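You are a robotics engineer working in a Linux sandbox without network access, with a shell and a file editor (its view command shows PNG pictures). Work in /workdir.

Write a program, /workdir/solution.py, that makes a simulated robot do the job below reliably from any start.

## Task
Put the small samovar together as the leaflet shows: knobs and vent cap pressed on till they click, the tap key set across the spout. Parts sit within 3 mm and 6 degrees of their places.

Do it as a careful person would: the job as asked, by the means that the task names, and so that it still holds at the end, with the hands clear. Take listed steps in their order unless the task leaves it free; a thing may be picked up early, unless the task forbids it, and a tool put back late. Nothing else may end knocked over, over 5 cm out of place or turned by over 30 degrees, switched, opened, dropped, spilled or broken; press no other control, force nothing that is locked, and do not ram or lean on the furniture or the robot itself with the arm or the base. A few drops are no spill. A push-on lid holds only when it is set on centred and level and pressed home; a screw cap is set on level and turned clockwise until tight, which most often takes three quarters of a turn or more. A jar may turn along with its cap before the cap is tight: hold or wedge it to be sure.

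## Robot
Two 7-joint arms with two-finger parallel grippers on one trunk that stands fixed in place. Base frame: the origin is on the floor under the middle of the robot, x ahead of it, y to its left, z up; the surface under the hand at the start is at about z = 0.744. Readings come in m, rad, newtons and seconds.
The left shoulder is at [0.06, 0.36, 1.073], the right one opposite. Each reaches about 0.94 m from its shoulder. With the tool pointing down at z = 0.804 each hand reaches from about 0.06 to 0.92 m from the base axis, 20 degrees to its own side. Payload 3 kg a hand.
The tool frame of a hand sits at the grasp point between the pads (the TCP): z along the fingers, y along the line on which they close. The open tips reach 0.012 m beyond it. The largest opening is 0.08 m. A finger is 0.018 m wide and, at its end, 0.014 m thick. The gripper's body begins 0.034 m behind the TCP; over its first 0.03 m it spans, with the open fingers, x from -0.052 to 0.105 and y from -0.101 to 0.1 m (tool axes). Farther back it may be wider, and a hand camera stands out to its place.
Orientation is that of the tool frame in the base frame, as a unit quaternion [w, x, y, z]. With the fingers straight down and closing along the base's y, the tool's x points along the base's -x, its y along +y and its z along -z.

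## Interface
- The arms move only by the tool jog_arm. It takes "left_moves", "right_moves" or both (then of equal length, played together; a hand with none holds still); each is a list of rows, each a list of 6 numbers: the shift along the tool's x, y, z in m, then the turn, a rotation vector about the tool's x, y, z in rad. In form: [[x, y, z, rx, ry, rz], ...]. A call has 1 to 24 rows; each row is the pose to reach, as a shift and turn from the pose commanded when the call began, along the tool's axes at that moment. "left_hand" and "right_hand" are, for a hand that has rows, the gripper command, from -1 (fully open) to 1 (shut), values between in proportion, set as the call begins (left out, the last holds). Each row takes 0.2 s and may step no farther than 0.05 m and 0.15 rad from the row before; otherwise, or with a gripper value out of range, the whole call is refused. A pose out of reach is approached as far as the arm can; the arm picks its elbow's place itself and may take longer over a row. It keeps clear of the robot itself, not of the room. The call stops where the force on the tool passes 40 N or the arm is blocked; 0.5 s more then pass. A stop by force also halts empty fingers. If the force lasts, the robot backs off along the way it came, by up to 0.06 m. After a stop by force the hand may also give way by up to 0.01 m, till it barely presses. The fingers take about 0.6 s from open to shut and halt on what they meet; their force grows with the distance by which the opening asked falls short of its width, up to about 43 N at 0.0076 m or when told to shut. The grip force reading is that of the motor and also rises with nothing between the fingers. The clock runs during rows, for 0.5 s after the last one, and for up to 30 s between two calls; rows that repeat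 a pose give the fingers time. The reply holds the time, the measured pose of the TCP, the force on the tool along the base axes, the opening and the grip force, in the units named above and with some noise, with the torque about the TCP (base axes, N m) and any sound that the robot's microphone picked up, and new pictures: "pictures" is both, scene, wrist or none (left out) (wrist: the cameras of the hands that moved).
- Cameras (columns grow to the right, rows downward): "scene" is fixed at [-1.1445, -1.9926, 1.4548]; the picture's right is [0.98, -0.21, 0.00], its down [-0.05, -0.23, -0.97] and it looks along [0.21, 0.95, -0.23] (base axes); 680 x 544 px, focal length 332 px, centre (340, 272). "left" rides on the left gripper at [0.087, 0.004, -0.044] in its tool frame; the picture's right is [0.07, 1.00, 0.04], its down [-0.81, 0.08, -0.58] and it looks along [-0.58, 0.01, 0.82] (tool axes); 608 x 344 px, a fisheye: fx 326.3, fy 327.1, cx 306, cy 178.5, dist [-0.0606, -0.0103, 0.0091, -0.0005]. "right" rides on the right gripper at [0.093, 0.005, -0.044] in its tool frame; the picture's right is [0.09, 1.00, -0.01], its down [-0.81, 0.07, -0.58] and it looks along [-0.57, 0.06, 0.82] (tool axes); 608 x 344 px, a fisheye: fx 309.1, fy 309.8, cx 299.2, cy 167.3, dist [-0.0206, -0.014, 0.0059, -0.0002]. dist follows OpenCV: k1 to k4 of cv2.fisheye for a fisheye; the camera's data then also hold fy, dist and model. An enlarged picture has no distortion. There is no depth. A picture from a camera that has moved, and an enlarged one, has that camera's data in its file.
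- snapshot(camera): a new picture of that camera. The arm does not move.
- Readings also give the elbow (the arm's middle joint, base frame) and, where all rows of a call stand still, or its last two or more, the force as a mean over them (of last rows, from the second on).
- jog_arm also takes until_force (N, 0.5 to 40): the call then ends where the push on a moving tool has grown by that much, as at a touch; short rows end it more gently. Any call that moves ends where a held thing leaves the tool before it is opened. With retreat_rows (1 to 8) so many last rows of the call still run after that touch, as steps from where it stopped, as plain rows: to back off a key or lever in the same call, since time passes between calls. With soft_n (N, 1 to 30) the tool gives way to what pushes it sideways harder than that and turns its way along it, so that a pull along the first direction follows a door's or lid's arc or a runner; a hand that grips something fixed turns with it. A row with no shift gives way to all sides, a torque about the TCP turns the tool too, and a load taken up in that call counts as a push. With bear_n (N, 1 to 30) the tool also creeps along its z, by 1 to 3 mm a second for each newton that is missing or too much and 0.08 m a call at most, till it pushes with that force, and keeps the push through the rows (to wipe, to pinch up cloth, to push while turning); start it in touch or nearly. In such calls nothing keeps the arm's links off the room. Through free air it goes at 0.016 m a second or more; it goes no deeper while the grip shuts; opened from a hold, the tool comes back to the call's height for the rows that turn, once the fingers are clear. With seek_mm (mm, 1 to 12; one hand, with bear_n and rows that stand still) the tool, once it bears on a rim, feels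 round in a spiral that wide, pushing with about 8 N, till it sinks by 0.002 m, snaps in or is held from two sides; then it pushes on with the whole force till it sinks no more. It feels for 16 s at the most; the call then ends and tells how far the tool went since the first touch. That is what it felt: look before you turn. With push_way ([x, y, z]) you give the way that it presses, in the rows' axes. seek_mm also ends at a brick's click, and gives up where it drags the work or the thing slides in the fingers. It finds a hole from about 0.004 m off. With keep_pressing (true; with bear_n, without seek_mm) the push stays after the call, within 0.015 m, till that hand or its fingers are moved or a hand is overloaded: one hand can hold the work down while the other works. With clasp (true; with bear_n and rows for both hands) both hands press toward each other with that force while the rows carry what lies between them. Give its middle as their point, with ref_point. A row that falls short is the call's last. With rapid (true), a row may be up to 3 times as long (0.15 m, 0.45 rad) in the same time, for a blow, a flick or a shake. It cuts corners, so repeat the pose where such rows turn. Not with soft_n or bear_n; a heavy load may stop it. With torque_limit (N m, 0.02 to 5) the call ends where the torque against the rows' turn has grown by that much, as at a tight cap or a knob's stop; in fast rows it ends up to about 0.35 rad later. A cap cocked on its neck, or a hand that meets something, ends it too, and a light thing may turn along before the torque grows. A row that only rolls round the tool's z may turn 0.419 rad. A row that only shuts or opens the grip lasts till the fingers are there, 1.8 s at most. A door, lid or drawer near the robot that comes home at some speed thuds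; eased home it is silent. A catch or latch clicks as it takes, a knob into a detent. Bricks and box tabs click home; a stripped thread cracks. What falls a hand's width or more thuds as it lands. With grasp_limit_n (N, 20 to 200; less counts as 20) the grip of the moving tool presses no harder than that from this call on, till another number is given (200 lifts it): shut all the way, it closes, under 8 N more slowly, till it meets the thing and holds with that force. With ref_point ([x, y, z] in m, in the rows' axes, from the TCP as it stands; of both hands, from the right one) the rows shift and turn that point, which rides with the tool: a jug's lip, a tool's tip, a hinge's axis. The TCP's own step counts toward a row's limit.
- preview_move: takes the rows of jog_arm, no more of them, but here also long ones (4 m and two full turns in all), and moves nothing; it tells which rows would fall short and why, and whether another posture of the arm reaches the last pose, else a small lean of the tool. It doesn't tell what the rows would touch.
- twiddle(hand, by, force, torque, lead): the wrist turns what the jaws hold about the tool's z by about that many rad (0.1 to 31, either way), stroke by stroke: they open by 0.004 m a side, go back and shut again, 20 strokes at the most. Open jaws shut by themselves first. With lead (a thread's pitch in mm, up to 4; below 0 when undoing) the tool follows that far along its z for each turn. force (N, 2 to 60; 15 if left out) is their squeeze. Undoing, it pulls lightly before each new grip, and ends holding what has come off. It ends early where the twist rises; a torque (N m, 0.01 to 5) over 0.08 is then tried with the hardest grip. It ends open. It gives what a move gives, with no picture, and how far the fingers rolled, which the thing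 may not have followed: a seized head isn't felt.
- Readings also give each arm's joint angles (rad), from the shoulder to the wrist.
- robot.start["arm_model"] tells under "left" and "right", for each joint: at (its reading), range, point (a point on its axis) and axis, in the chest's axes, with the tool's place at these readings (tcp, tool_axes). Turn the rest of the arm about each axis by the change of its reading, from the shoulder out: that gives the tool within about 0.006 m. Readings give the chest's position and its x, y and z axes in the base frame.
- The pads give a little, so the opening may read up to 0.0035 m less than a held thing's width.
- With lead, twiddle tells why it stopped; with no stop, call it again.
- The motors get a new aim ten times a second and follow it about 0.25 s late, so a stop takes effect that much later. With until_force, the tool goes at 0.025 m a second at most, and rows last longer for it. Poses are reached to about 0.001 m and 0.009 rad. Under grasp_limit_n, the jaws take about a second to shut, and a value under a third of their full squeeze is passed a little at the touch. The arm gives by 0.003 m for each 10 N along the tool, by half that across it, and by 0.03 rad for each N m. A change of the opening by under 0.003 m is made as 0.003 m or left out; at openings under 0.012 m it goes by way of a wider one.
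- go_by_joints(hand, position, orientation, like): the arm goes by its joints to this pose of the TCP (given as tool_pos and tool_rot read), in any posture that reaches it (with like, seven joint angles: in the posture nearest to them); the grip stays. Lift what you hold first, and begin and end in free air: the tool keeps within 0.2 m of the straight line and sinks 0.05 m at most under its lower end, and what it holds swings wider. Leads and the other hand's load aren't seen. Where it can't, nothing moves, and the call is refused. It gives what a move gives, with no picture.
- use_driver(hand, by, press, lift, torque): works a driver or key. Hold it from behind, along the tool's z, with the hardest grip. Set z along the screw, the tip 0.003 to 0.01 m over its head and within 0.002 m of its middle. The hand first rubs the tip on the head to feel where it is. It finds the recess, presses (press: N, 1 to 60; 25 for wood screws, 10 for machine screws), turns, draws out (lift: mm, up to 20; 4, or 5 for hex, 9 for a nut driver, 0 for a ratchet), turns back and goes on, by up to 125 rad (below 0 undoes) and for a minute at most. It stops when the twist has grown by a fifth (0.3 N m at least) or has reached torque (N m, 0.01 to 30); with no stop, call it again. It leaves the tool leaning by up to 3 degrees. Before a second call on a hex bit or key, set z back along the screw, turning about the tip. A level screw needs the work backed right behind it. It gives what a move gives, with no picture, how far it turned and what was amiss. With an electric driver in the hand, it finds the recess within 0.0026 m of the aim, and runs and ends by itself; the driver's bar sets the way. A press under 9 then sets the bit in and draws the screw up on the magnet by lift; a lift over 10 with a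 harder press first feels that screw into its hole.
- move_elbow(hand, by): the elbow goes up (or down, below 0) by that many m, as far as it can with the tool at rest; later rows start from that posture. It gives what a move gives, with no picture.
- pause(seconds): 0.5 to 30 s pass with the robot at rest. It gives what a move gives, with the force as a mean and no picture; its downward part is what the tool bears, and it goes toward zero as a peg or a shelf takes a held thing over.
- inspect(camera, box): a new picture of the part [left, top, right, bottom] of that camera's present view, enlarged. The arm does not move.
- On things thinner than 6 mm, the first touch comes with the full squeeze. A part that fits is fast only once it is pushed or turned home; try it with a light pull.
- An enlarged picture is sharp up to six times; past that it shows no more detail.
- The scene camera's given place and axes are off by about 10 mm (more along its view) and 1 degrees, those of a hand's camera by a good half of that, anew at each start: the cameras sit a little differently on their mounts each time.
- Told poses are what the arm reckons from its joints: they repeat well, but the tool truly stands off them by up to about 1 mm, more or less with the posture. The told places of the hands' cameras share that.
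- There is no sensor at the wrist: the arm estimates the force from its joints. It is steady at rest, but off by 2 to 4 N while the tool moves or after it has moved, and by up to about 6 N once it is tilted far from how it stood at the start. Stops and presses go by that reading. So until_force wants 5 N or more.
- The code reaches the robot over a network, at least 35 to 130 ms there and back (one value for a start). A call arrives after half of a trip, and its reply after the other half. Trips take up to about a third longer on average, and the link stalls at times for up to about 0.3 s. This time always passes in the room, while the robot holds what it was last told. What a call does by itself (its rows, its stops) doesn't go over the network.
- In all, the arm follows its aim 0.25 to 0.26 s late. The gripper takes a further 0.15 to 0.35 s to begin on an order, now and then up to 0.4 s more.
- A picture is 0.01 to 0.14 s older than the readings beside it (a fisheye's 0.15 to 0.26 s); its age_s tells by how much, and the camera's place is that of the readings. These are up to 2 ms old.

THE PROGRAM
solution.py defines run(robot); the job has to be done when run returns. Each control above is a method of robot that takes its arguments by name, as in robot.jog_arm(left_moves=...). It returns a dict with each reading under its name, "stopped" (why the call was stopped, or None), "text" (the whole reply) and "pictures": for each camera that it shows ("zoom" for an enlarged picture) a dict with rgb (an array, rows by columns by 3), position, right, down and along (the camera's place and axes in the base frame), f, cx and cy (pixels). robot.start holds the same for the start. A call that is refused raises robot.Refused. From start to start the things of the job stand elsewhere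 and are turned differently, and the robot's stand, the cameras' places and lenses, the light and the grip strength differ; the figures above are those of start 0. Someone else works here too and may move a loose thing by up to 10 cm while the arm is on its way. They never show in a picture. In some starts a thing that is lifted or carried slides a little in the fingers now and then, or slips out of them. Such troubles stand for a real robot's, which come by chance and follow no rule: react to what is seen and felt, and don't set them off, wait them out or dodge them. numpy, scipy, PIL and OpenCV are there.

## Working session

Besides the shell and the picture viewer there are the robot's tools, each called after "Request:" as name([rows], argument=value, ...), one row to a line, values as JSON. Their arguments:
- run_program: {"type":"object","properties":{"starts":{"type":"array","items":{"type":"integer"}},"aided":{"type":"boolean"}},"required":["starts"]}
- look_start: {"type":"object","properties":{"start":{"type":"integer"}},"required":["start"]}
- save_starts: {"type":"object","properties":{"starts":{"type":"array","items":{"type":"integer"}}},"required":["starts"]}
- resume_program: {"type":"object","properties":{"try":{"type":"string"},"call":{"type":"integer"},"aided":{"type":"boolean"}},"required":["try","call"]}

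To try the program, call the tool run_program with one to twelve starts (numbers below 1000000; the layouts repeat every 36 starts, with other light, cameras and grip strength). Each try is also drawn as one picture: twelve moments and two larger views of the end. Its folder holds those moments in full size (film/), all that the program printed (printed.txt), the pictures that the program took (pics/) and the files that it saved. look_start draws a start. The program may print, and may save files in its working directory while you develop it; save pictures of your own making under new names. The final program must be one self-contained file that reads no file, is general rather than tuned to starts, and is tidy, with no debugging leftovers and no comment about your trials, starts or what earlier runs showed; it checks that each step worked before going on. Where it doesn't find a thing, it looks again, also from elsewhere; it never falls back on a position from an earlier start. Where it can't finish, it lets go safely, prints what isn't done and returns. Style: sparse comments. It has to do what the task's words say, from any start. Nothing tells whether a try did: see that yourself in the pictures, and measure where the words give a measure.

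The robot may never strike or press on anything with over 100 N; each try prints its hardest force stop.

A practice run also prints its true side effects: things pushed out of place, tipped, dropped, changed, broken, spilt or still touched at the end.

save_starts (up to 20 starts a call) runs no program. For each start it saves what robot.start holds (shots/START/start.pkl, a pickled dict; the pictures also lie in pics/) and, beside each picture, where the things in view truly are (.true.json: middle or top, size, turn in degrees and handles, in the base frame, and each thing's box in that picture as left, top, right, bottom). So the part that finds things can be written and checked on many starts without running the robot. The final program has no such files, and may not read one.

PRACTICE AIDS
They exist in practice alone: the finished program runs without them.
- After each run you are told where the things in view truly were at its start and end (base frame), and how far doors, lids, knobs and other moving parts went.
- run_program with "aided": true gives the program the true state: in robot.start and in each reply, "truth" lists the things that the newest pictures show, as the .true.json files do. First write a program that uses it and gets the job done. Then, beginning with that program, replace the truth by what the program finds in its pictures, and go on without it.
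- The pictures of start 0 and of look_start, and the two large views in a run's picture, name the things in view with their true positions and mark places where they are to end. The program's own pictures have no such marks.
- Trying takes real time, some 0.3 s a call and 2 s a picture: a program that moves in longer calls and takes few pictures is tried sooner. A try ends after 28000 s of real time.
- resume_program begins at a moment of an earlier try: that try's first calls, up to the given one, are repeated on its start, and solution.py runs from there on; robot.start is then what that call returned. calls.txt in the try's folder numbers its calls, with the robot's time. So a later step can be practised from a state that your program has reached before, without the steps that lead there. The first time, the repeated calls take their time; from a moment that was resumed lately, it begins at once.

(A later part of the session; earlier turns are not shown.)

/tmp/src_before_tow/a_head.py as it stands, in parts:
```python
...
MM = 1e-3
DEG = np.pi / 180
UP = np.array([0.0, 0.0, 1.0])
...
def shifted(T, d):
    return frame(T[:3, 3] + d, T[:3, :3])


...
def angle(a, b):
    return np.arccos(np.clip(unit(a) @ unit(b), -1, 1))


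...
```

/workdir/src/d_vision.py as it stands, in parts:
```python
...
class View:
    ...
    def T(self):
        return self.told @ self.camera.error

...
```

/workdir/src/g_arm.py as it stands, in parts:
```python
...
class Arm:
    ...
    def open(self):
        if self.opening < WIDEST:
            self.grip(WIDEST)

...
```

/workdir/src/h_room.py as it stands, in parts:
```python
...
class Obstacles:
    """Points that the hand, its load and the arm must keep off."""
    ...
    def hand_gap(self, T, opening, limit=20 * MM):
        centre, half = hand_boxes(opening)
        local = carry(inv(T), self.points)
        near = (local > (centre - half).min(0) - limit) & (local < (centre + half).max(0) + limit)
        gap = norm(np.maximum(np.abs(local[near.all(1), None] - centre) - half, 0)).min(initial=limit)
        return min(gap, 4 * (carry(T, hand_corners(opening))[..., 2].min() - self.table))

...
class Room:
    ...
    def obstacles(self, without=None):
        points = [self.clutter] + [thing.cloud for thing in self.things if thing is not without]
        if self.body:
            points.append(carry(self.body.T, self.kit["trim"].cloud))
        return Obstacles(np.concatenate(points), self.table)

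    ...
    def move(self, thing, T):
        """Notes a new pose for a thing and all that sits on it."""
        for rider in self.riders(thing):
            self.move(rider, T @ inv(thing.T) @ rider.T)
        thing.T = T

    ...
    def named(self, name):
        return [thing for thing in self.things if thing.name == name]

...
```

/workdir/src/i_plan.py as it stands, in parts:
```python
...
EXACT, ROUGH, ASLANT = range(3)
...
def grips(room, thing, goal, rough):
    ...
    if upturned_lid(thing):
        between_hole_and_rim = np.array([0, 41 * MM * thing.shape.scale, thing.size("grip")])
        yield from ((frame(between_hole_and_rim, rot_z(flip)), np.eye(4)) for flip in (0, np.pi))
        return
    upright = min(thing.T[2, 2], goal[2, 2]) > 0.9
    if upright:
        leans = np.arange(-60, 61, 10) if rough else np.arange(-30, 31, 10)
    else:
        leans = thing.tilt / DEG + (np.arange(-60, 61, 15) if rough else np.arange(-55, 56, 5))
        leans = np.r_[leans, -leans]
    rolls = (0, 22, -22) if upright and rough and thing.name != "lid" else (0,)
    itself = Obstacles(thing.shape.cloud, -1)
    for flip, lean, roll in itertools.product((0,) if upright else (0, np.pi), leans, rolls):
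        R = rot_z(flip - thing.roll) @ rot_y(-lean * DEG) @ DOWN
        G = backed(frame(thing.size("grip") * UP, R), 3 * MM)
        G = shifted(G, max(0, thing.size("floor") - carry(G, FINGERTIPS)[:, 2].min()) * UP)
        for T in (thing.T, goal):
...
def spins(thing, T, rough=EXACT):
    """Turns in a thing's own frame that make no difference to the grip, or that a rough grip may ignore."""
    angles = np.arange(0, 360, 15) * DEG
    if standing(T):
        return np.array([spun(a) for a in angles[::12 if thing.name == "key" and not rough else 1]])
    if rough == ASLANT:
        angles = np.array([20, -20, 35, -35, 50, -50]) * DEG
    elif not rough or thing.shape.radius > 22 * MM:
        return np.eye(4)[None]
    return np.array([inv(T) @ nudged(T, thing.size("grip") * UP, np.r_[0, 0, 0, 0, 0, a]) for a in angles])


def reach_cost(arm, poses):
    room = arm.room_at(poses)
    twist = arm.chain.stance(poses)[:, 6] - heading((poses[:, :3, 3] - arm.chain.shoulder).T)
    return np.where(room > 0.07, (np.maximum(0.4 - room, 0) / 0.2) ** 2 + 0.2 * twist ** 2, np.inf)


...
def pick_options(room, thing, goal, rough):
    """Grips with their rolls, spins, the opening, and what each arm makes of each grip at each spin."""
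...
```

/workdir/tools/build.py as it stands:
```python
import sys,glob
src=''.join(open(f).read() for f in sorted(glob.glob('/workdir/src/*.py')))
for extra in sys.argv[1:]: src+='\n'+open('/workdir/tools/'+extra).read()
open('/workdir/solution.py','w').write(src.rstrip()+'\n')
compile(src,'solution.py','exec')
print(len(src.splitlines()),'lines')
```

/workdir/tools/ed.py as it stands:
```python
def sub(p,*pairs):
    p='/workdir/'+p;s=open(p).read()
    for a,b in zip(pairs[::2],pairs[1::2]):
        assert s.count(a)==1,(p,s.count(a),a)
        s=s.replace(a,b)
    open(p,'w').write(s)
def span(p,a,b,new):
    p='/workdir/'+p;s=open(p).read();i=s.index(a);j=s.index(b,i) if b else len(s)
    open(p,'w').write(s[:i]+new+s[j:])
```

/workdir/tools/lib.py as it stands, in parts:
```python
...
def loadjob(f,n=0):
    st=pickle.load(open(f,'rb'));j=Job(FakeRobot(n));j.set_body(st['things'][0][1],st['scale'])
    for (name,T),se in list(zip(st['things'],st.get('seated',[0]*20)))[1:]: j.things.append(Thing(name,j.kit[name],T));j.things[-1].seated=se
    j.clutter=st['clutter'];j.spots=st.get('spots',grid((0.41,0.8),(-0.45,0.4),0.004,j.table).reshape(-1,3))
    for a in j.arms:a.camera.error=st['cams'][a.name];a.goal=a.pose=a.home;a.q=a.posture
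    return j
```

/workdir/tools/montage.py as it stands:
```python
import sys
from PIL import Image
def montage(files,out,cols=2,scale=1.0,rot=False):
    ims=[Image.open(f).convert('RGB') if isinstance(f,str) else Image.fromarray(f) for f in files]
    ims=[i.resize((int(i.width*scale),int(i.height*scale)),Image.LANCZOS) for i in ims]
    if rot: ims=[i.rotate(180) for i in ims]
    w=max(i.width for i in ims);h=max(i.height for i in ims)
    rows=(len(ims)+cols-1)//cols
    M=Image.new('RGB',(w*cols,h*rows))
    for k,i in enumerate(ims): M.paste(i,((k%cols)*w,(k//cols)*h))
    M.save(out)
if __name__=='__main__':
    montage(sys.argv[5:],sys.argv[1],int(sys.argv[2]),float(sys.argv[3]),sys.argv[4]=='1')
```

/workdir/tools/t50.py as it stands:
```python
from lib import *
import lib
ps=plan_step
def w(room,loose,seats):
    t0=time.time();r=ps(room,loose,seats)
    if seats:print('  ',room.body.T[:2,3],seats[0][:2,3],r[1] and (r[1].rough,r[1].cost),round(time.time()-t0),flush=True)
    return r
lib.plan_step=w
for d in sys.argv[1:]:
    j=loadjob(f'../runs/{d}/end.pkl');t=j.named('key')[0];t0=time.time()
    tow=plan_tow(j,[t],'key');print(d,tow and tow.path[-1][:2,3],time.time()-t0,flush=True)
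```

```bash
cd /workdir/tools; cat > t56.py <<'E'
from lib import *
j=loadjob(f'../runs/{sys.argv[1]}/end.pkl');t=j.named('key')[0]
j.move(j.body,shifted(j.body.T,np.array([-0.15,0.05,0])))
print(t.roll/DEG,t.tilt/DEG)
for r in range(3):
    h,ro,f,op,c=pick_options(j,t,t.T,r);P=t.T@f@h[:,None];ob=j.obstacles(t);me=Obstacles(t.cloud,-1)
    print(r,op,len(h))
    for k in range(len(h)):
        print(' lean %3.0f'%(angle(P[k,0,:3,2],-UP)/DEG),P[k,0,:3,2].round(1),' '.join('%4.1f/%4.1f/%4.1f'%(reach_cost(j.arms[1],p[None])[0],ob.hand_gap(p,op)/MM,me.hand_gap(p,op)/MM) for p in P[k])) if r else 0
im=np.full((500,500,3),255,np.uint8)
Q=lambda X:(int(250-(X[1]+0.1)*1100),int(250-(X[0]-0.8)*1100))
for X in t.cloud:cv2.circle(im,Q(X),1,(220,0,200),-1)
for X in j.clutter[np.argsort(j.clutter[:,2])]:
    h=X[2]-j.table;cv2.circle(im,Q(X),1,(0,0,255) if h<0.01 else (0,160,0) if h<0.04 else (255,0,0) if h<0.07 else (120,120,120),-1)
fs=sorted(glob.glob(f'../runs/{sys.argv[1]}/pics/*t.png'))[-2:]
montage([im]+[np.array(Image.open(f).rotate(180)) for f in fs],'../view/a.png',3,0.8)
E
python t56.py 049_start69
```

```text
90.00001789045 72.40005007192536
0 0.015397490745997694 42
1 0.022397490745997693 18
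 lean  60 [-0.6 -0.6 -0.5]  inf/-22.1/ 6.0
 lean  45 [-0.5 -0.5 -0.7]  inf/ 0.0/ 4.7
 lean  30 [-0.3 -0.4 -0.9]  inf/ 0.0/ 4.7
 lean  15 [-0.2 -0.2 -1. ]  inf/ 0.0/ 4.7
 lean   0 [ 0.  0. -1.]  inf/ 0.0/ 5.5
 lean  15 [ 0.2  0.2 -1. ]  inf/ 0.2/ 6.8
 lean  30 [ 0.3  0.4 -0.9]  inf/ 6.3/ 6.0
 lean  45 [ 0.5  0.5 -0.7]  1.0/-113.7/ 5.1
 lean  60 [ 0.6  0.6 -0.5]  1.2/-221.3/ 4.7
 lean  60 [-0.6 -0.6 -0.5]  inf/-223.6/ 6.0
 lean  45 [-0.5 -0.5 -0.7]  inf/-115.1/ 4.7
 lean  30 [-0.3 -0.4 -0.9]  inf/ 0.0/ 4.7
 lean  15 [-0.2 -0.2 -1. ]  inf/ 0.0/ 4.7
 lean   0 [ 0.  0. -1.]  inf/ 0.0/ 5.5
 lean  15 [ 0.2  0.2 -1. ]  inf/ 0.0/ 6.8
 lean  30 [ 0.3  0.4 -0.9]  inf/ 0.0/ 6.0
 lean  45 [ 0.5  0.5 -0.7]  inf/ 5.9/ 5.1
 lean  60 [ 0.6  0.6 -0.5]  inf/-19.9/ 4.7
2 0.04539749074599769 18
 lean  60 [-0.3 -0.8 -0.5]  inf/-22.1/ 8.6  inf/-22.1/ 8.7  inf/-22.1/ 4.2  inf/-22.1/ 4.4  inf/-22.1/ 1.9  inf/-22.1/ 2.0
 lean  45 [-0.3 -0.6 -0.7]  inf/ 0.0/ 8.2  inf/ 0.0/ 8.5  inf/ 0.0/ 4.0  inf/ 0.0/ 4.3  inf/ 0.0/ 1.9  inf/ 0.0/ 2.0
 lean  30 [-0.2 -0.5 -0.9]  inf/ 0.0/ 8.2  inf/ 0.0/ 8.0  inf/ 0.0/ 4.0  inf/ 0.0/ 4.2  inf/ 0.0/ 1.3  inf/ 0.0/ 1.7
 lean  15 [-0.1 -0.2 -1. ]  inf/ 0.0/ 8.3  inf/ 0.0/ 8.0  inf/ 0.0/ 4.0  inf/ 0.0/ 4.2  inf/ 0.0/ 1.1  inf/ 0.0/ 1.4
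 lean   0 [ 0.  0. -1.]  inf/ 0.0/ 8.7  inf/ 0.0/ 8.5  inf/ 0.0/ 4.1  inf/ 0.0/ 4.2  inf/ 0.0/ 1.9  inf/ 0.0/ 1.4
 lean  15 [ 0.1  0.2 -1. ]  inf/ 0.9/ 8.8  inf/ 0.0/ 8.7  inf/ 1.2/ 4.2  inf/ 0.0/ 4.4  inf/ 0.0/ 1.9  inf/ 0.0/ 2.0
 lean  30 [ 0.2  0.5 -0.9]  inf/ 6.3/ 8.6  1.5/ 1.4/ 8.7  inf/ 6.3/ 4.2  1.3/ 0.0/ 4.4  inf/ 6.3/ 1.9  2.4/ 0.0/ 2.0
 lean  45 [ 0.3  0.6 -0.7]  inf/-113.7/ 8.6  0.2/-113.7/ 8.7  inf/-113.7/ 4.2  0.1/-113.7/ 4.3  inf/-113.7/ 1.9  0.4/-113.7/ 2.0
 lean  60 [ 0.3  0.8 -0.5]  inf/-221.3/ 7.9  inf/-221.3/ 7.9  inf/-221.3/ 4.0  inf/-221.3/ 4.3  inf/-221.3/ 1.9  inf/-221.3/ 1.7
 lean  60 [-0.3 -0.8 -0.5]  inf/-223.6/ 8.6  inf/-223.6/ 8.7  inf/-223.6/ 4.2  inf/-223.6/ 4.4  inf/-223.6/ 1.9  inf/-223.6/ 2.0
 lean  45 [-0.3 -0.6 -0.7]  inf/-115.1/ 8.2  inf/-115.1/ 8.5  inf/-115.1/ 4.0  inf/-115.1/ 4.3  inf/-115.1/ 1.9  inf/-115.1/ 2.0
 lean  30 [-0.2 -0.5 -0.9]  inf/ 0.0/ 8.2  inf/ 0.0/ 8.0  inf/ 0.0/ 4.0  inf/ 0.0/ 4.2  inf/ 0.0/ 1.3  inf/ 0.0/ 1.7
 lean  15 [-0.1 -0.2 -1. ]  inf/ 0.0/ 8.3  inf/ 0.0/ 8.0  inf/ 0.0/ 4.0  inf/ 0.0/ 4.2  inf/ 0.0/ 1.1  inf/ 0.0/ 1.4
 lean   0 [ 0.  0. -1.]  inf/ 0.0/ 8.7  inf/ 0.0/ 8.5  inf/ 0.0/ 4.1  inf/ 0.0/ 4.2  inf/ 0.0/ 1.9  inf/ 0.0/ 1.4
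 lean  15 [ 0.1  0.2 -1. ]  inf/ 0.0/ 8.8  inf/ 0.0/ 8.7  inf/ 0.0/ 4.2  inf/ 0.0/ 4.4  inf/ 0.0/ 1.9  inf/ 0.0/ 2.0
 lean  30 [ 0.2  0.5 -0.9]  inf/ 0.0/ 8.6  3.7/ 0.0/ 8.7  inf/ 0.0/ 4.2  3.2/ 0.0/ 4.4  inf/ 2.4/ 1.9  4.0/ 0.0/ 2.0
 lean  45 [ 0.3  0.6 -0.7]  inf/ 3.0/ 8.6  inf/ 2.3/ 8.7  inf/ 6.7/ 4.2  2.0/ 0.0/ 4.3  inf/12.3/ 1.9  2.0/ 0.0/ 2.0
 lean  60 [ 0.3  0.8 -0.5]  inf/-19.9/ 7.9  inf/-19.9/ 7.9  inf/-19.9/ 4.0  inf/-19.9/ 4.3  inf/-19.9/ 1.9  2.7/-19.9/ 1.7
```

View /workdir/view/a.png

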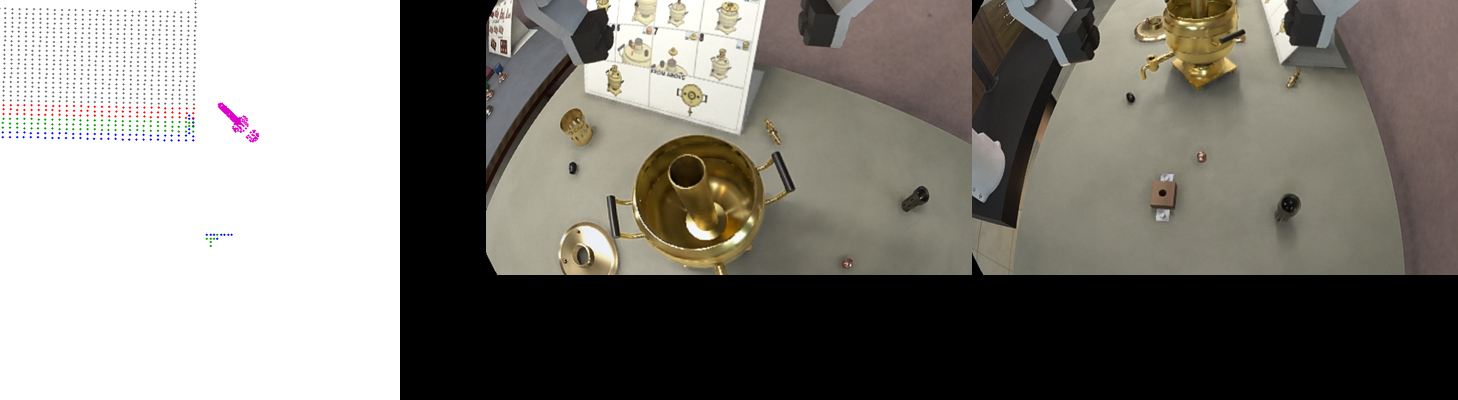

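```bash
cd /workdir/tools; python - <<'E'
from ed import *
import os
os.chdir('/workdir')
sub('src/i_plan.py','np.array([20, -20, 35, -35, 50, -50]) * DEG','np.arange(-48, 49, 8) * DEG','(np.arange(-60, 61, 15) if rough else np.arange(-55, 56, 5))','(np.arange(-60, 61, 15) if rough == ROUGH else np.arange(-55, 56, 5))')
E
export OMP_NUM_THREADS=1; timeout 500 python t50.py 049_start69 > /tmp/t50.txt & timeout 500 python t49.py 0 1 316 318 411; wait; cat /tmp/t50.txt
```

```text
FAIL 16 316 key [ 0.951 -0.173  0.76 ] 72 [ 0.73  -0.172]
step 18 318 key [ 0.867 -0.583  0.749] 72 [ 0.773 -0.13 ]
step 11 411 basket [ 0.914 -0.34   0.761] 86 [ 0.684 -0.083]
   [ 0.5921 -0.0451] [ 0.4699 -0.0092] (2, np.float64(7.319703919311609)) 5
049_start69 [ 0.5921 -0.0451] 32.318957567214966
```

```bash
cd /workdir; python tools/build.py x_debug.py
```

```text
2296 lines
```

Request:
resume_program(try="049_start69", call=111, aided=true)

```text
start 69: the program ran to its end; ended at 1847 s after 671 calls; force stops 1, the hardest at 40 N; side effects: none; picture: runs/051_start69/film.png
truly, at the start (base frame, m): trefoil tap key middle [0.862, -0.163, 0.769], turned -149.0 degrees; charcoal basket middle [0.801, -0.466, 0.773], turned -41.0 degrees; samovar lid ring middle [0.524, 0.122, 0.755], turned -140.0 degrees; chimney damper middle [0.774, 0.036, 0.753], turned 124.0 degrees; pierced crown middle [0.765, 0.274, 0.773], turned -58.0 degrees; black lid knob middle [0.681, 0.246, 0.749], turned 27.0 degrees; black lid knob middle [0.495, -0.173, 0.749], turned -59.0 degrees; copper vent cap middle [0.662, -0.339, 0.747], turned -7.0 degrees; samovar body middle [0.638, -0.103, 0.857], turned -56.0 degrees
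truly, at the end (base frame, m): trefoil tap key middle [0.477, -0.012, 0.851], turned -98.0 degrees; charcoal basket middle [0.604, -0.03, 0.954], turned 11.0 degrees; samovar lid ring middle [0.604, -0.03, 0.941], turned -97.0 degrees; chimney damper middle [0.604, -0.029, 0.994], turned -153.0 degrees; pierced crown middle [0.604, -0.03, 0.972], turned -95.0 degrees; black lid knob middle [0.61, 0.02, 0.951], turned 101.0 degrees; black lid knob middle [0.597, -0.08, 0.951], turned -97.0 degrees; copper vent cap middle [0.554, -0.024, 0.947], turned -3.0 degrees
key: it is not in the fingers
key: the fingers met something on the way down
key: it is not in the fingers
key: it is not in the fingers
lid: it is not in the fingers
The samovar is put together.
```

Request:
resume_program(try="049_start71", call=145, aided=true)

```text
start 71: the program ran to its end; ended at 1570 s after 518 calls; force stops 0; side effects: none; picture: runs/052_start71/film.png
truly, at the start (base frame, m): trefoil tap key middle [0.89, -0.332, 0.775], turned 93.0 degrees; charcoal basket middle [0.662, 0.031, 0.778], turned -27.0 degrees; samovar lid ring middle [0.662, 0.179, 0.761], turned -84.0 degrees; chimney damper middle [0.676, -0.432, 0.759], turned 83.0 degrees; pierced crown middle [0.708, -0.34, 0.778], turned -90.0 degrees; black lid knob middle [0.509, 0.14, 0.756], turned -91.0 degrees; black lid knob middle [0.603, 0.015, 0.756], turned 33.0 degrees; samovar body middle [0.651, -0.117, 0.859], turned -114.0 degrees
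truly, at the end (base frame, m): trefoil tap key middle [0.398, -0.002, 0.853], turned 60.0 degrees; charcoal basket middle [0.503, -0.065, 0.951], turned -58.0 degrees; samovar lid ring middle [0.503, -0.066, 0.939], turned -120.0 degrees; chimney damper middle [0.503, -0.065, 0.989], turned 82.0 degrees; pierced crown middle [0.504, -0.066, 0.969], turned -60.0 degrees; black lid knob middle [0.527, -0.024, 0.948], turned 30.0 degrees; black lid knob middle [0.478, -0.107, 0.948], turned 86.0 degrees; copper vent cap middle [0.461, -0.041, 0.945], turned -99.0 degrees
key: no way was found to fetch it
key: the right arm was stopped on its way
knob: it is no longer where it was
The samovar is put together.
```

```bash
cd /workdir; grep -v "go_ \|follow_body\|search_seats\|None None\|identify [^k]\|identify knob" runs/051_start69/log.txt | cut -c1-200 | head -64; echo =====; grep -v "go_ \|follow_body\|search_seats\|None None\|identify [^k]\|identify knob" runs/052_start71/log.txt | cut -c1-220 | head -34; grep -h maxrss runs/05[12]*/log.txt
```

```text
[96 469s] identify key 0.80 [ 0.8892 -0.1425  0.7537] tilt 72
[96 469s] take_stock body 1.00 lid 0.85 crown 0.86 damper 0.88 basket 0.84 knob 0.84 knob 0.84 cap 0.88 key 0.80
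[101 512s]     jog r grasp=45 [0.5676, -0.1506, 0.8395] F [-0.7, 1.5, 3.9] w 0.024 30.8 
[105 528s]     jog r until=15 [0.4521, -0.0042, 1.0995] F [1.0, 1.0, 0.7] w 0.0379 0.0 
[106 529s]     jog r until=15 [0.4521, -0.0042, 1.0994] F [0.9, 1.0, 0.8] w 0.0379 0.2 
[107 532s]     jog r until=15 [0.3929, -0.0042, 1.0992] F [1.8, 1.9, 2.8] w 0.0379 0.0 
[132 579s] take_stock body 1.00 lid 0.85 crown 0.86 damper 0.88 basket 0.84 knob 0.84 knob 0.84 cap 0.88 key 0.80
[132 579s] tow_body 
[132 579s]   plan key [ 0.8892 -0.1425  0.7537] -> [ 0.5038 -0.3137  0.7448] 2 right cost 6.7 lean 50/50 5.7s
[138 604s]   fit004 pick key sup 0.80 d=[0.3 0.2 0. ] r=[ 0.  0. -0.]
[138 604s] identify key 0.80 [ 0.8895 -0.1423  0.7537] tilt 72
[141 610s]     jog r grasp=45 [0.898, -0.1337, 0.76] F [2.4, -0.6, 2.1] w 0.0055 30.8 
[144 620s]     jog r  [0.5978, -0.2542, 0.8098] F [1.8, 0.8, 1.5] w 0.0 24.3 stopped in row 10 (right hand): the held thing left the tool
[145 621s] fit FAILED it is not in the fingers
[181 687s] identify key 0.74 [ 0.6063 -0.2911  0.7483] tilt 100
[181 687s] take_stock body 1.00 lid 0.85 crown 0.86 damper 0.88 basket 0.84 knob 0.84 knob 0.84 cap 0.88 key 0.74
[181 687s]   plan key [ 0.6063 -0.2911  0.7483] -> [ 0.4757 -0.0117  0.8213] 0 left cost 6.7 lean 25/75 0.5s
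[190 714s]   fit007 pick key sup 0.52 d=[-0.6 -0.4  0. ] r=[-0.  -0.  -1.3]
[190 714s] identify key 0.82 [ 0.6066 -0.2914  0.7482] tilt 101
[192 726s]     jog l until=12 [0.6004, -0.2857, 0.7577] F [-2.7, -3.0, 0.2] w 0.0451 0.1 stopped in row 8 (left hand): TOUCH
[193 727s] fit FAILED the fingers met something on the way down
[194 740s]     jog l until=15 [0.584, -0.2702, 1.0988] F [-0.9, -2.2, -0.6] w 0.0451 0.1 
[220 785s] take_stock body 1.00 lid 0.85 crown 0.86 damper 0.88 basket 0.84 knob 0.84 knob 0.84 cap 0.88 key 0.74
[220 785s]   plan key [ 0.6066 -0.2914  0.7482] -> [ 0.505  -0.308   0.7539] 0 right cost 0.1 lean 0/0 2.4s
[225 801s]   fit009 pick key sup 0.86 d=[-0.2 -0.1 -0. ] r=[0.  0.  0.1]
[225 801s] identify key 0.68 [ 0.6061 -0.2913  0.7485] tilt 100
[229 808s]     jog r grasp=45 [0.6016, -0.2884, 0.7515] F [-0.5, 1.3, 6.3] w 0.0346 30.7 
[233 813s]   fit010 look_at_load key sup 0.84 d=[-0.  -0.2  0.4] r=[ 0.  -1.  -0.3]
[235 816s]     jog r until=7 [0.4712, -0.3084, 0.7516] F [1.5, 0.6, 4.3] w 0.0346 31.1 
[239 820s] identify key 0.83 [ 0.4762 -0.3095  0.7483] tilt 99
[239 820s]   plan key [ 0.4762 -0.3095  0.7483] -> [ 0.4759 -0.0117  0.8213] 0 left cost 8.4 lean 50/50 0.9s
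[240 835s]     jog r until=15 [0.471, -0.308, 1.099] F [1.0, 2.2, 2.1] w 0.0456 0.0 
[249 864s]   fit011 pick key sup 0.84 d=[ 0.7  0.1 -0. ] r=[ 0.   0.  -0.1]
[249 864s] identify key 0.84 [ 0.4769 -0.3094  0.7483] tilt 99
[253 871s]     jog l grasp=45 [0.4683, -0.3092, 0.7539] F [-0.5, -1.6, 4.6] w 0.0343 31.1 
[261 893s]   fit012 look_at_seat body sup 0.67 d=[ 0.7 -0.3  0.2] r=[0. 0. 0.]
[262 893s]   fit013 look_at_load key sup 0.81 d=[0.8 3.4 1.2] r=[ 4.4  0.1 -1.4]
[263 894s]     jog l until=12 [0.4692, -0.0136, 0.8931] F [-0.3, -3.8, 0.0] w 0.0 22.6 stopped in row 1 (left hand): the held thing left the tool
[263 894s] fit FAILED it is not in the fingers
[302 979s] identify key 0.82 [0.4479 0.0048 0.7483] tilt 99
[302 979s] take_stock body 1.00 lid 0.85 crown 0.86 damper 0.88 basket 0.84 knob 0.84 knob 0.84 cap 0.88 key 0.82
[302 979s]   plan key [0.4479 0.0048 0.7483] -> [0.4894 0.3359 0.7532] 2 left cost 13.6 lean 50/50 75.1s
[311 1038s]   fit016 pick key sup 0.85 d=[-0.3 -0.6  0. ] r=[-0.  0. -0.]
[311 1038s] identify key 0.85 [0.4476 0.0043 0.7483] tilt 99
[315 1046s]     jog l grasp=45 [0.4395, 0.0016, 0.7543] F [-2.5, -3.0, 8.3] w 0.0312 30.7 
[316 1047s]     jog l  [0.4402, 0.0014, 0.7741] F [0.4, -4.3, -0.3] w 0.0 24.2 stopped in row 2 (left hand): the held thing left the tool
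[316 1047s] fit FAILED it is not in the fingers
[317 1052s]     jog l until=15 [0.4389, 0.0017, 0.8498] F [-0.6, -3.3, -0.2] w 0.0 24.2 stopped in row 4 (left hand): the force on the tool passed its limit at 40 N (the readings are from after the st
[356 1135s] identify key 0.83 [0.4488 0.0049 0.7483] tilt 99
[356 1135s] take_stock body 1.00 lid 0.85 crown 0.86 damper 0.88 basket 0.84 knob 0.84 knob 0.84 cap 0.88 key 0.83
[356 1135s]   plan key [0.4488 0.0049 0.7483] -> [0.5381 0.3083 0.7532] 2 left cost 14.0 lean 50/50 72.8s
[366 1196s]   fit019 pick key sup 0.83 d=[ 0.5 -0.5  0. ] r=[ 0.  0. -0.]
[366 1196s] identify key 0.83 [0.4493 0.0045 0.7483] tilt 100
[370 1204s]     jog l grasp=45 [0.4408, 0.0015, 0.7542] F [-2.6, -1.2, 7.9] w 0.0307 31.0 
[380 1236s]     jog l until=7 [0.5016, 0.3184, 0.7552] F [-0.6, -2.6, 4.9] w 0.0305 31.3 
[384 1240s] identify key 0.85 [0.511  0.315  0.7483] tilt 99
[384 1240s]   plan key [0.511  0.315  0.7483] -> [ 0.4777 -0.0125  0.8215] 0 left cost 7.6 lean 20/80 0.6s
[392 1265s]   fit020 pick key sup 0.83 d=[-0.  -0.6 -0. ] r=[ 0.   0.  -0.1]
[392 1265s] identify key 0.83 [0.511  0.3144 0.7483] tilt 99
[396 1272s]     jog l grasp=45 [0.5044, 0.3162, 0.7537] F [-1.2, -2.3, 3.3] w 0.0341 30.8 
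[402 1290s]   fit021 look_at_seat body sup 0.72 d=[-0.2 -0.2  0. ] r=[-0. -0.  0.]
[403 1290s]   fit022 look_at_load key sup 0.83 d=[ 0.4  0.1 -0.2] r=[-0.1 -0.2 -0.3]
[407 1296s]     jog l until=7 [0.4707, -0.0135, 0.857] F [0.3, -5.0, 1.0] w 0.0341 31.0 stopped in row 12 (left hand): TOUCH
[411 1299s]   fit023 look_at_result key sup 0.77 d=[-0.6  0.3 -0.1] r=[-0.  0.  0.]
=====
[67 492s] identify key 0.78 [ 0.8884 -0.2863  0.7553] tilt 100
[84 532s] take_stock body 1.00 lid 0.85 crown 0.78 key 0.78 damper 0.88 cap 0.87 basket 0.81 knob 0.91 knob 0.88
[84 532s] tow_body FAILED no way was found to fetch it
[84 532s] fit FAILED no way was found to fetch it
[110 606s] take_stock body 1.00 lid 0.85 crown 0.78 key 0.78 damper 0.88 cap 0.87 basket 0.81 knob 0.91 knob 0.88
[110 606s]   plan key [ 0.8884 -0.2863  0.7553] -> [ 0.6482 -0.1827  0.76  ] 2 right cost 4.8 lean 35/35 14.2s
[114 647s]     jog r grasp=45 [0.4108, -0.0677, 0.8423] F [-3.3, 0.1, 1.4] w 0.023 31.0 
[143 699s] take_stock body 1.00 lid 0.85 crown 0.78 key 0.78 damper 0.88 cap 0.87 basket 0.81 knob 0.91 knob 0.88
[143 699s] tow_body 
[143 699s]   plan key [ 0.8884 -0.2863  0.7553] -> [ 0.4588 -0.2695  0.76  ] 2 right cost 6.4 lean 25/25 33.1s
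[150 743s]   fit003 pick key sup 0.82 d=[-0.1  0.7 -0. ] r=[-0.   0.   0.2]
[150 743s] identify key 0.82 [ 0.8881 -0.2855  0.7553] tilt 100
[154 752s]     jog r grasp=45 [0.8903, -0.2795, 0.7608] F [-1.5, -1.0, 3.1] w 0.0307 31.3 
[164 780s]     jog r until=7 [0.4682, -0.3028, 0.7615] F [0.0, 0.0, 2.0] w 0.031 31.2 stopped in row 9 (right hand): TOUCH
[168 784s] identify key 0.84 [ 0.4649 -0.2973  0.7553] tilt 100
[168 784s]   plan key [ 0.4649 -0.2973  0.7553] -> [ 0.42   -0.2562  0.76  ] 0 left cost 0.8 lean 0/0 38.9s
[175 834s]   fit004 pick key sup 0.81 d=[-0.4 -0.5 -0. ] r=[ 0.  -0.  -0.1]
[175 834s] identify key 0.81 [ 0.4645 -0.2978  0.7553] tilt 100
[179 842s]     jog l grasp=45 [0.4665, -0.3033, 0.7587] F [-1.6, -1.5, 3.7] w 0.0323 30.7 
[183 848s]   fit005 look_at_load key sup 0.85 d=[-0.4 -0.2 -0.5] r=[ 0.   0.3 -0.2]
[185 852s]     jog l until=7 [0.4207, -0.2896, 0.7584] F [0.9, -0.5, 0.9] w 0.0323 30.9 
[189 856s] identify key 0.77 [ 0.4204 -0.2835  0.7553] tilt 100
[189 856s]   plan key [ 0.4204 -0.2835  0.7553] -> [ 0.3979 -0.003   0.8249] 0 right cost 9.1 lean 50/49 2.5s
[196 881s]   fit006 pick key sup 0.82 d=[ 0.5 -0.5 -0. ] r=[-0. -0. -0.]
[196 881s] identify key 0.82 [ 0.4209 -0.284   0.7553] tilt 99
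[200 888s]     jog r grasp=45 [0.4204, -0.2927, 0.7612] F [-0.7, -1.6, 8.6] w 0.0326 31.3 
[204 898s] fit FAILED the right arm was stopped on its way
[210 912s]     jog r until=7 [0.4204, -0.292, 0.761] F [-0.3, 0.4, 3.1] w 0.0326 31.1 
[214 916s] identify key 0.81 [ 0.4209 -0.2834  0.7553] tilt 99
[240 960s] take_stock body 1.00 lid 0.85 crown 0.78 damper 0.88 cap 0.87 basket 0.81 knob 0.91 knob 0.88 key 0.81
[240 960s]   plan key [ 0.4209 -0.2834  0.7553] -> [ 0.3979 -0.003   0.8249] 0 right cost 16.5 lean 50/50 79.9s
[245 1002s]   fit008 pick key sup 0.80 d=[-0.1 -0.2 -0. ] r=[-0.  -0.  -0.1]
[245 1002s] identify key 0.80 [ 0.4207 -0.2835  0.7553] tilt 99
[249 1010s]     jog r grasp=45 [0.4205, -0.2921, 0.7609] F [1.6, -0.5, 4.6] w 0.0326 30.8 
[664 1847s] maxrss 420 cpu 333
[510 1570s] maxrss 430 cpu 1143
```

```bash
cd /workdir && ls src tools runs | head -150 && wc -l src/*.py && cat tools/build.py
```

```text
runs:
008_start0
008_start1
008_start10
008_start11
008_start2
008_start3
008_start4
008_start5
008_start6
008_start7
008_start8
008_start9
017_start10
017_start11
017_start2
017_start3
017_start4
017_start5
017_start6
017_start7
017_start9
018_start3
019_start10
019_start12
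019_start13
019_start14
019_start15
019_start16
019_start17
019_start3
019_start7
019_start9
020_start12
021_start12
022_start12
022_start15
022_start18
022_start19
022_start20
022_start21
022_start22
022_start7
023_start15
024_start15
025_start15
026_start15
026_start18
026_start19
026_start22
026_start3
026_start52
026_start55
026_start6
027_start37
027_start43
027_start45
027_start46
027_start47
027_start49
027_start50
027_start58
028_start46
029_start46
030_start46
031_start46
032_start37
032_start38
032_start40
032_start44
032_start45
032_start49
032_start50
032_start51
033_start72
033_start73
033_start74
033_start75
033_start76
033_start77
033_start78
033_start79
034_start80
035_start108
035_start109
035_start110
035_start111
035_start112
035_start113
036_start114
036_start115
036_start117
036_start118
036_start119
036_start120
037_start118
037_start121
037_start122
037_start123
037_start124
037_start125
038_start124
038_start126
038_start127
038_start128
038_start129
038_start130
039_start144
039_start147
039_start154
039_start160
039_start163
039_start166
040_start23
040_start24
040_start25
040_start26
040_start27
041_start28
041_start29
041_start30
041_start31
041_start32
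042_start31
043_start31
044_start31
045_start183
045_start186
045_start195
045_start199
045_start202
046_start301
046_start33
046_start34
046_start35
046_start402
047_start35
048_start35
049_start219
049_start238
049_start69
049_start71
050_start219
051_start69
052_start71

src:
a_head.py
b_lathe.py
c_kit.py
   118 src/a_head.py
    96 src/b_lathe.py
   121 src/c_kit.py
   342 src/d_vision.py
   143 src/f_kin.py
   132 src/g_arm.py
   490 src/h_room.py
   332 src/i_plan.py
   441 src/j_job.py
  2215 total
import sys,glob
src=''.join(open(f).read() for f in sorted(glob.glob('/workdir/src/*.py')))
for extra in sys.argv[1:]: src+='\n'+open('/workdir/tools/'+extra).read()
open('/workdir/solution.py','w').write(src.rstrip()+'\n')
compile(src,'solution.py','exec')
print(len(src.splitlines()),'lines')
```

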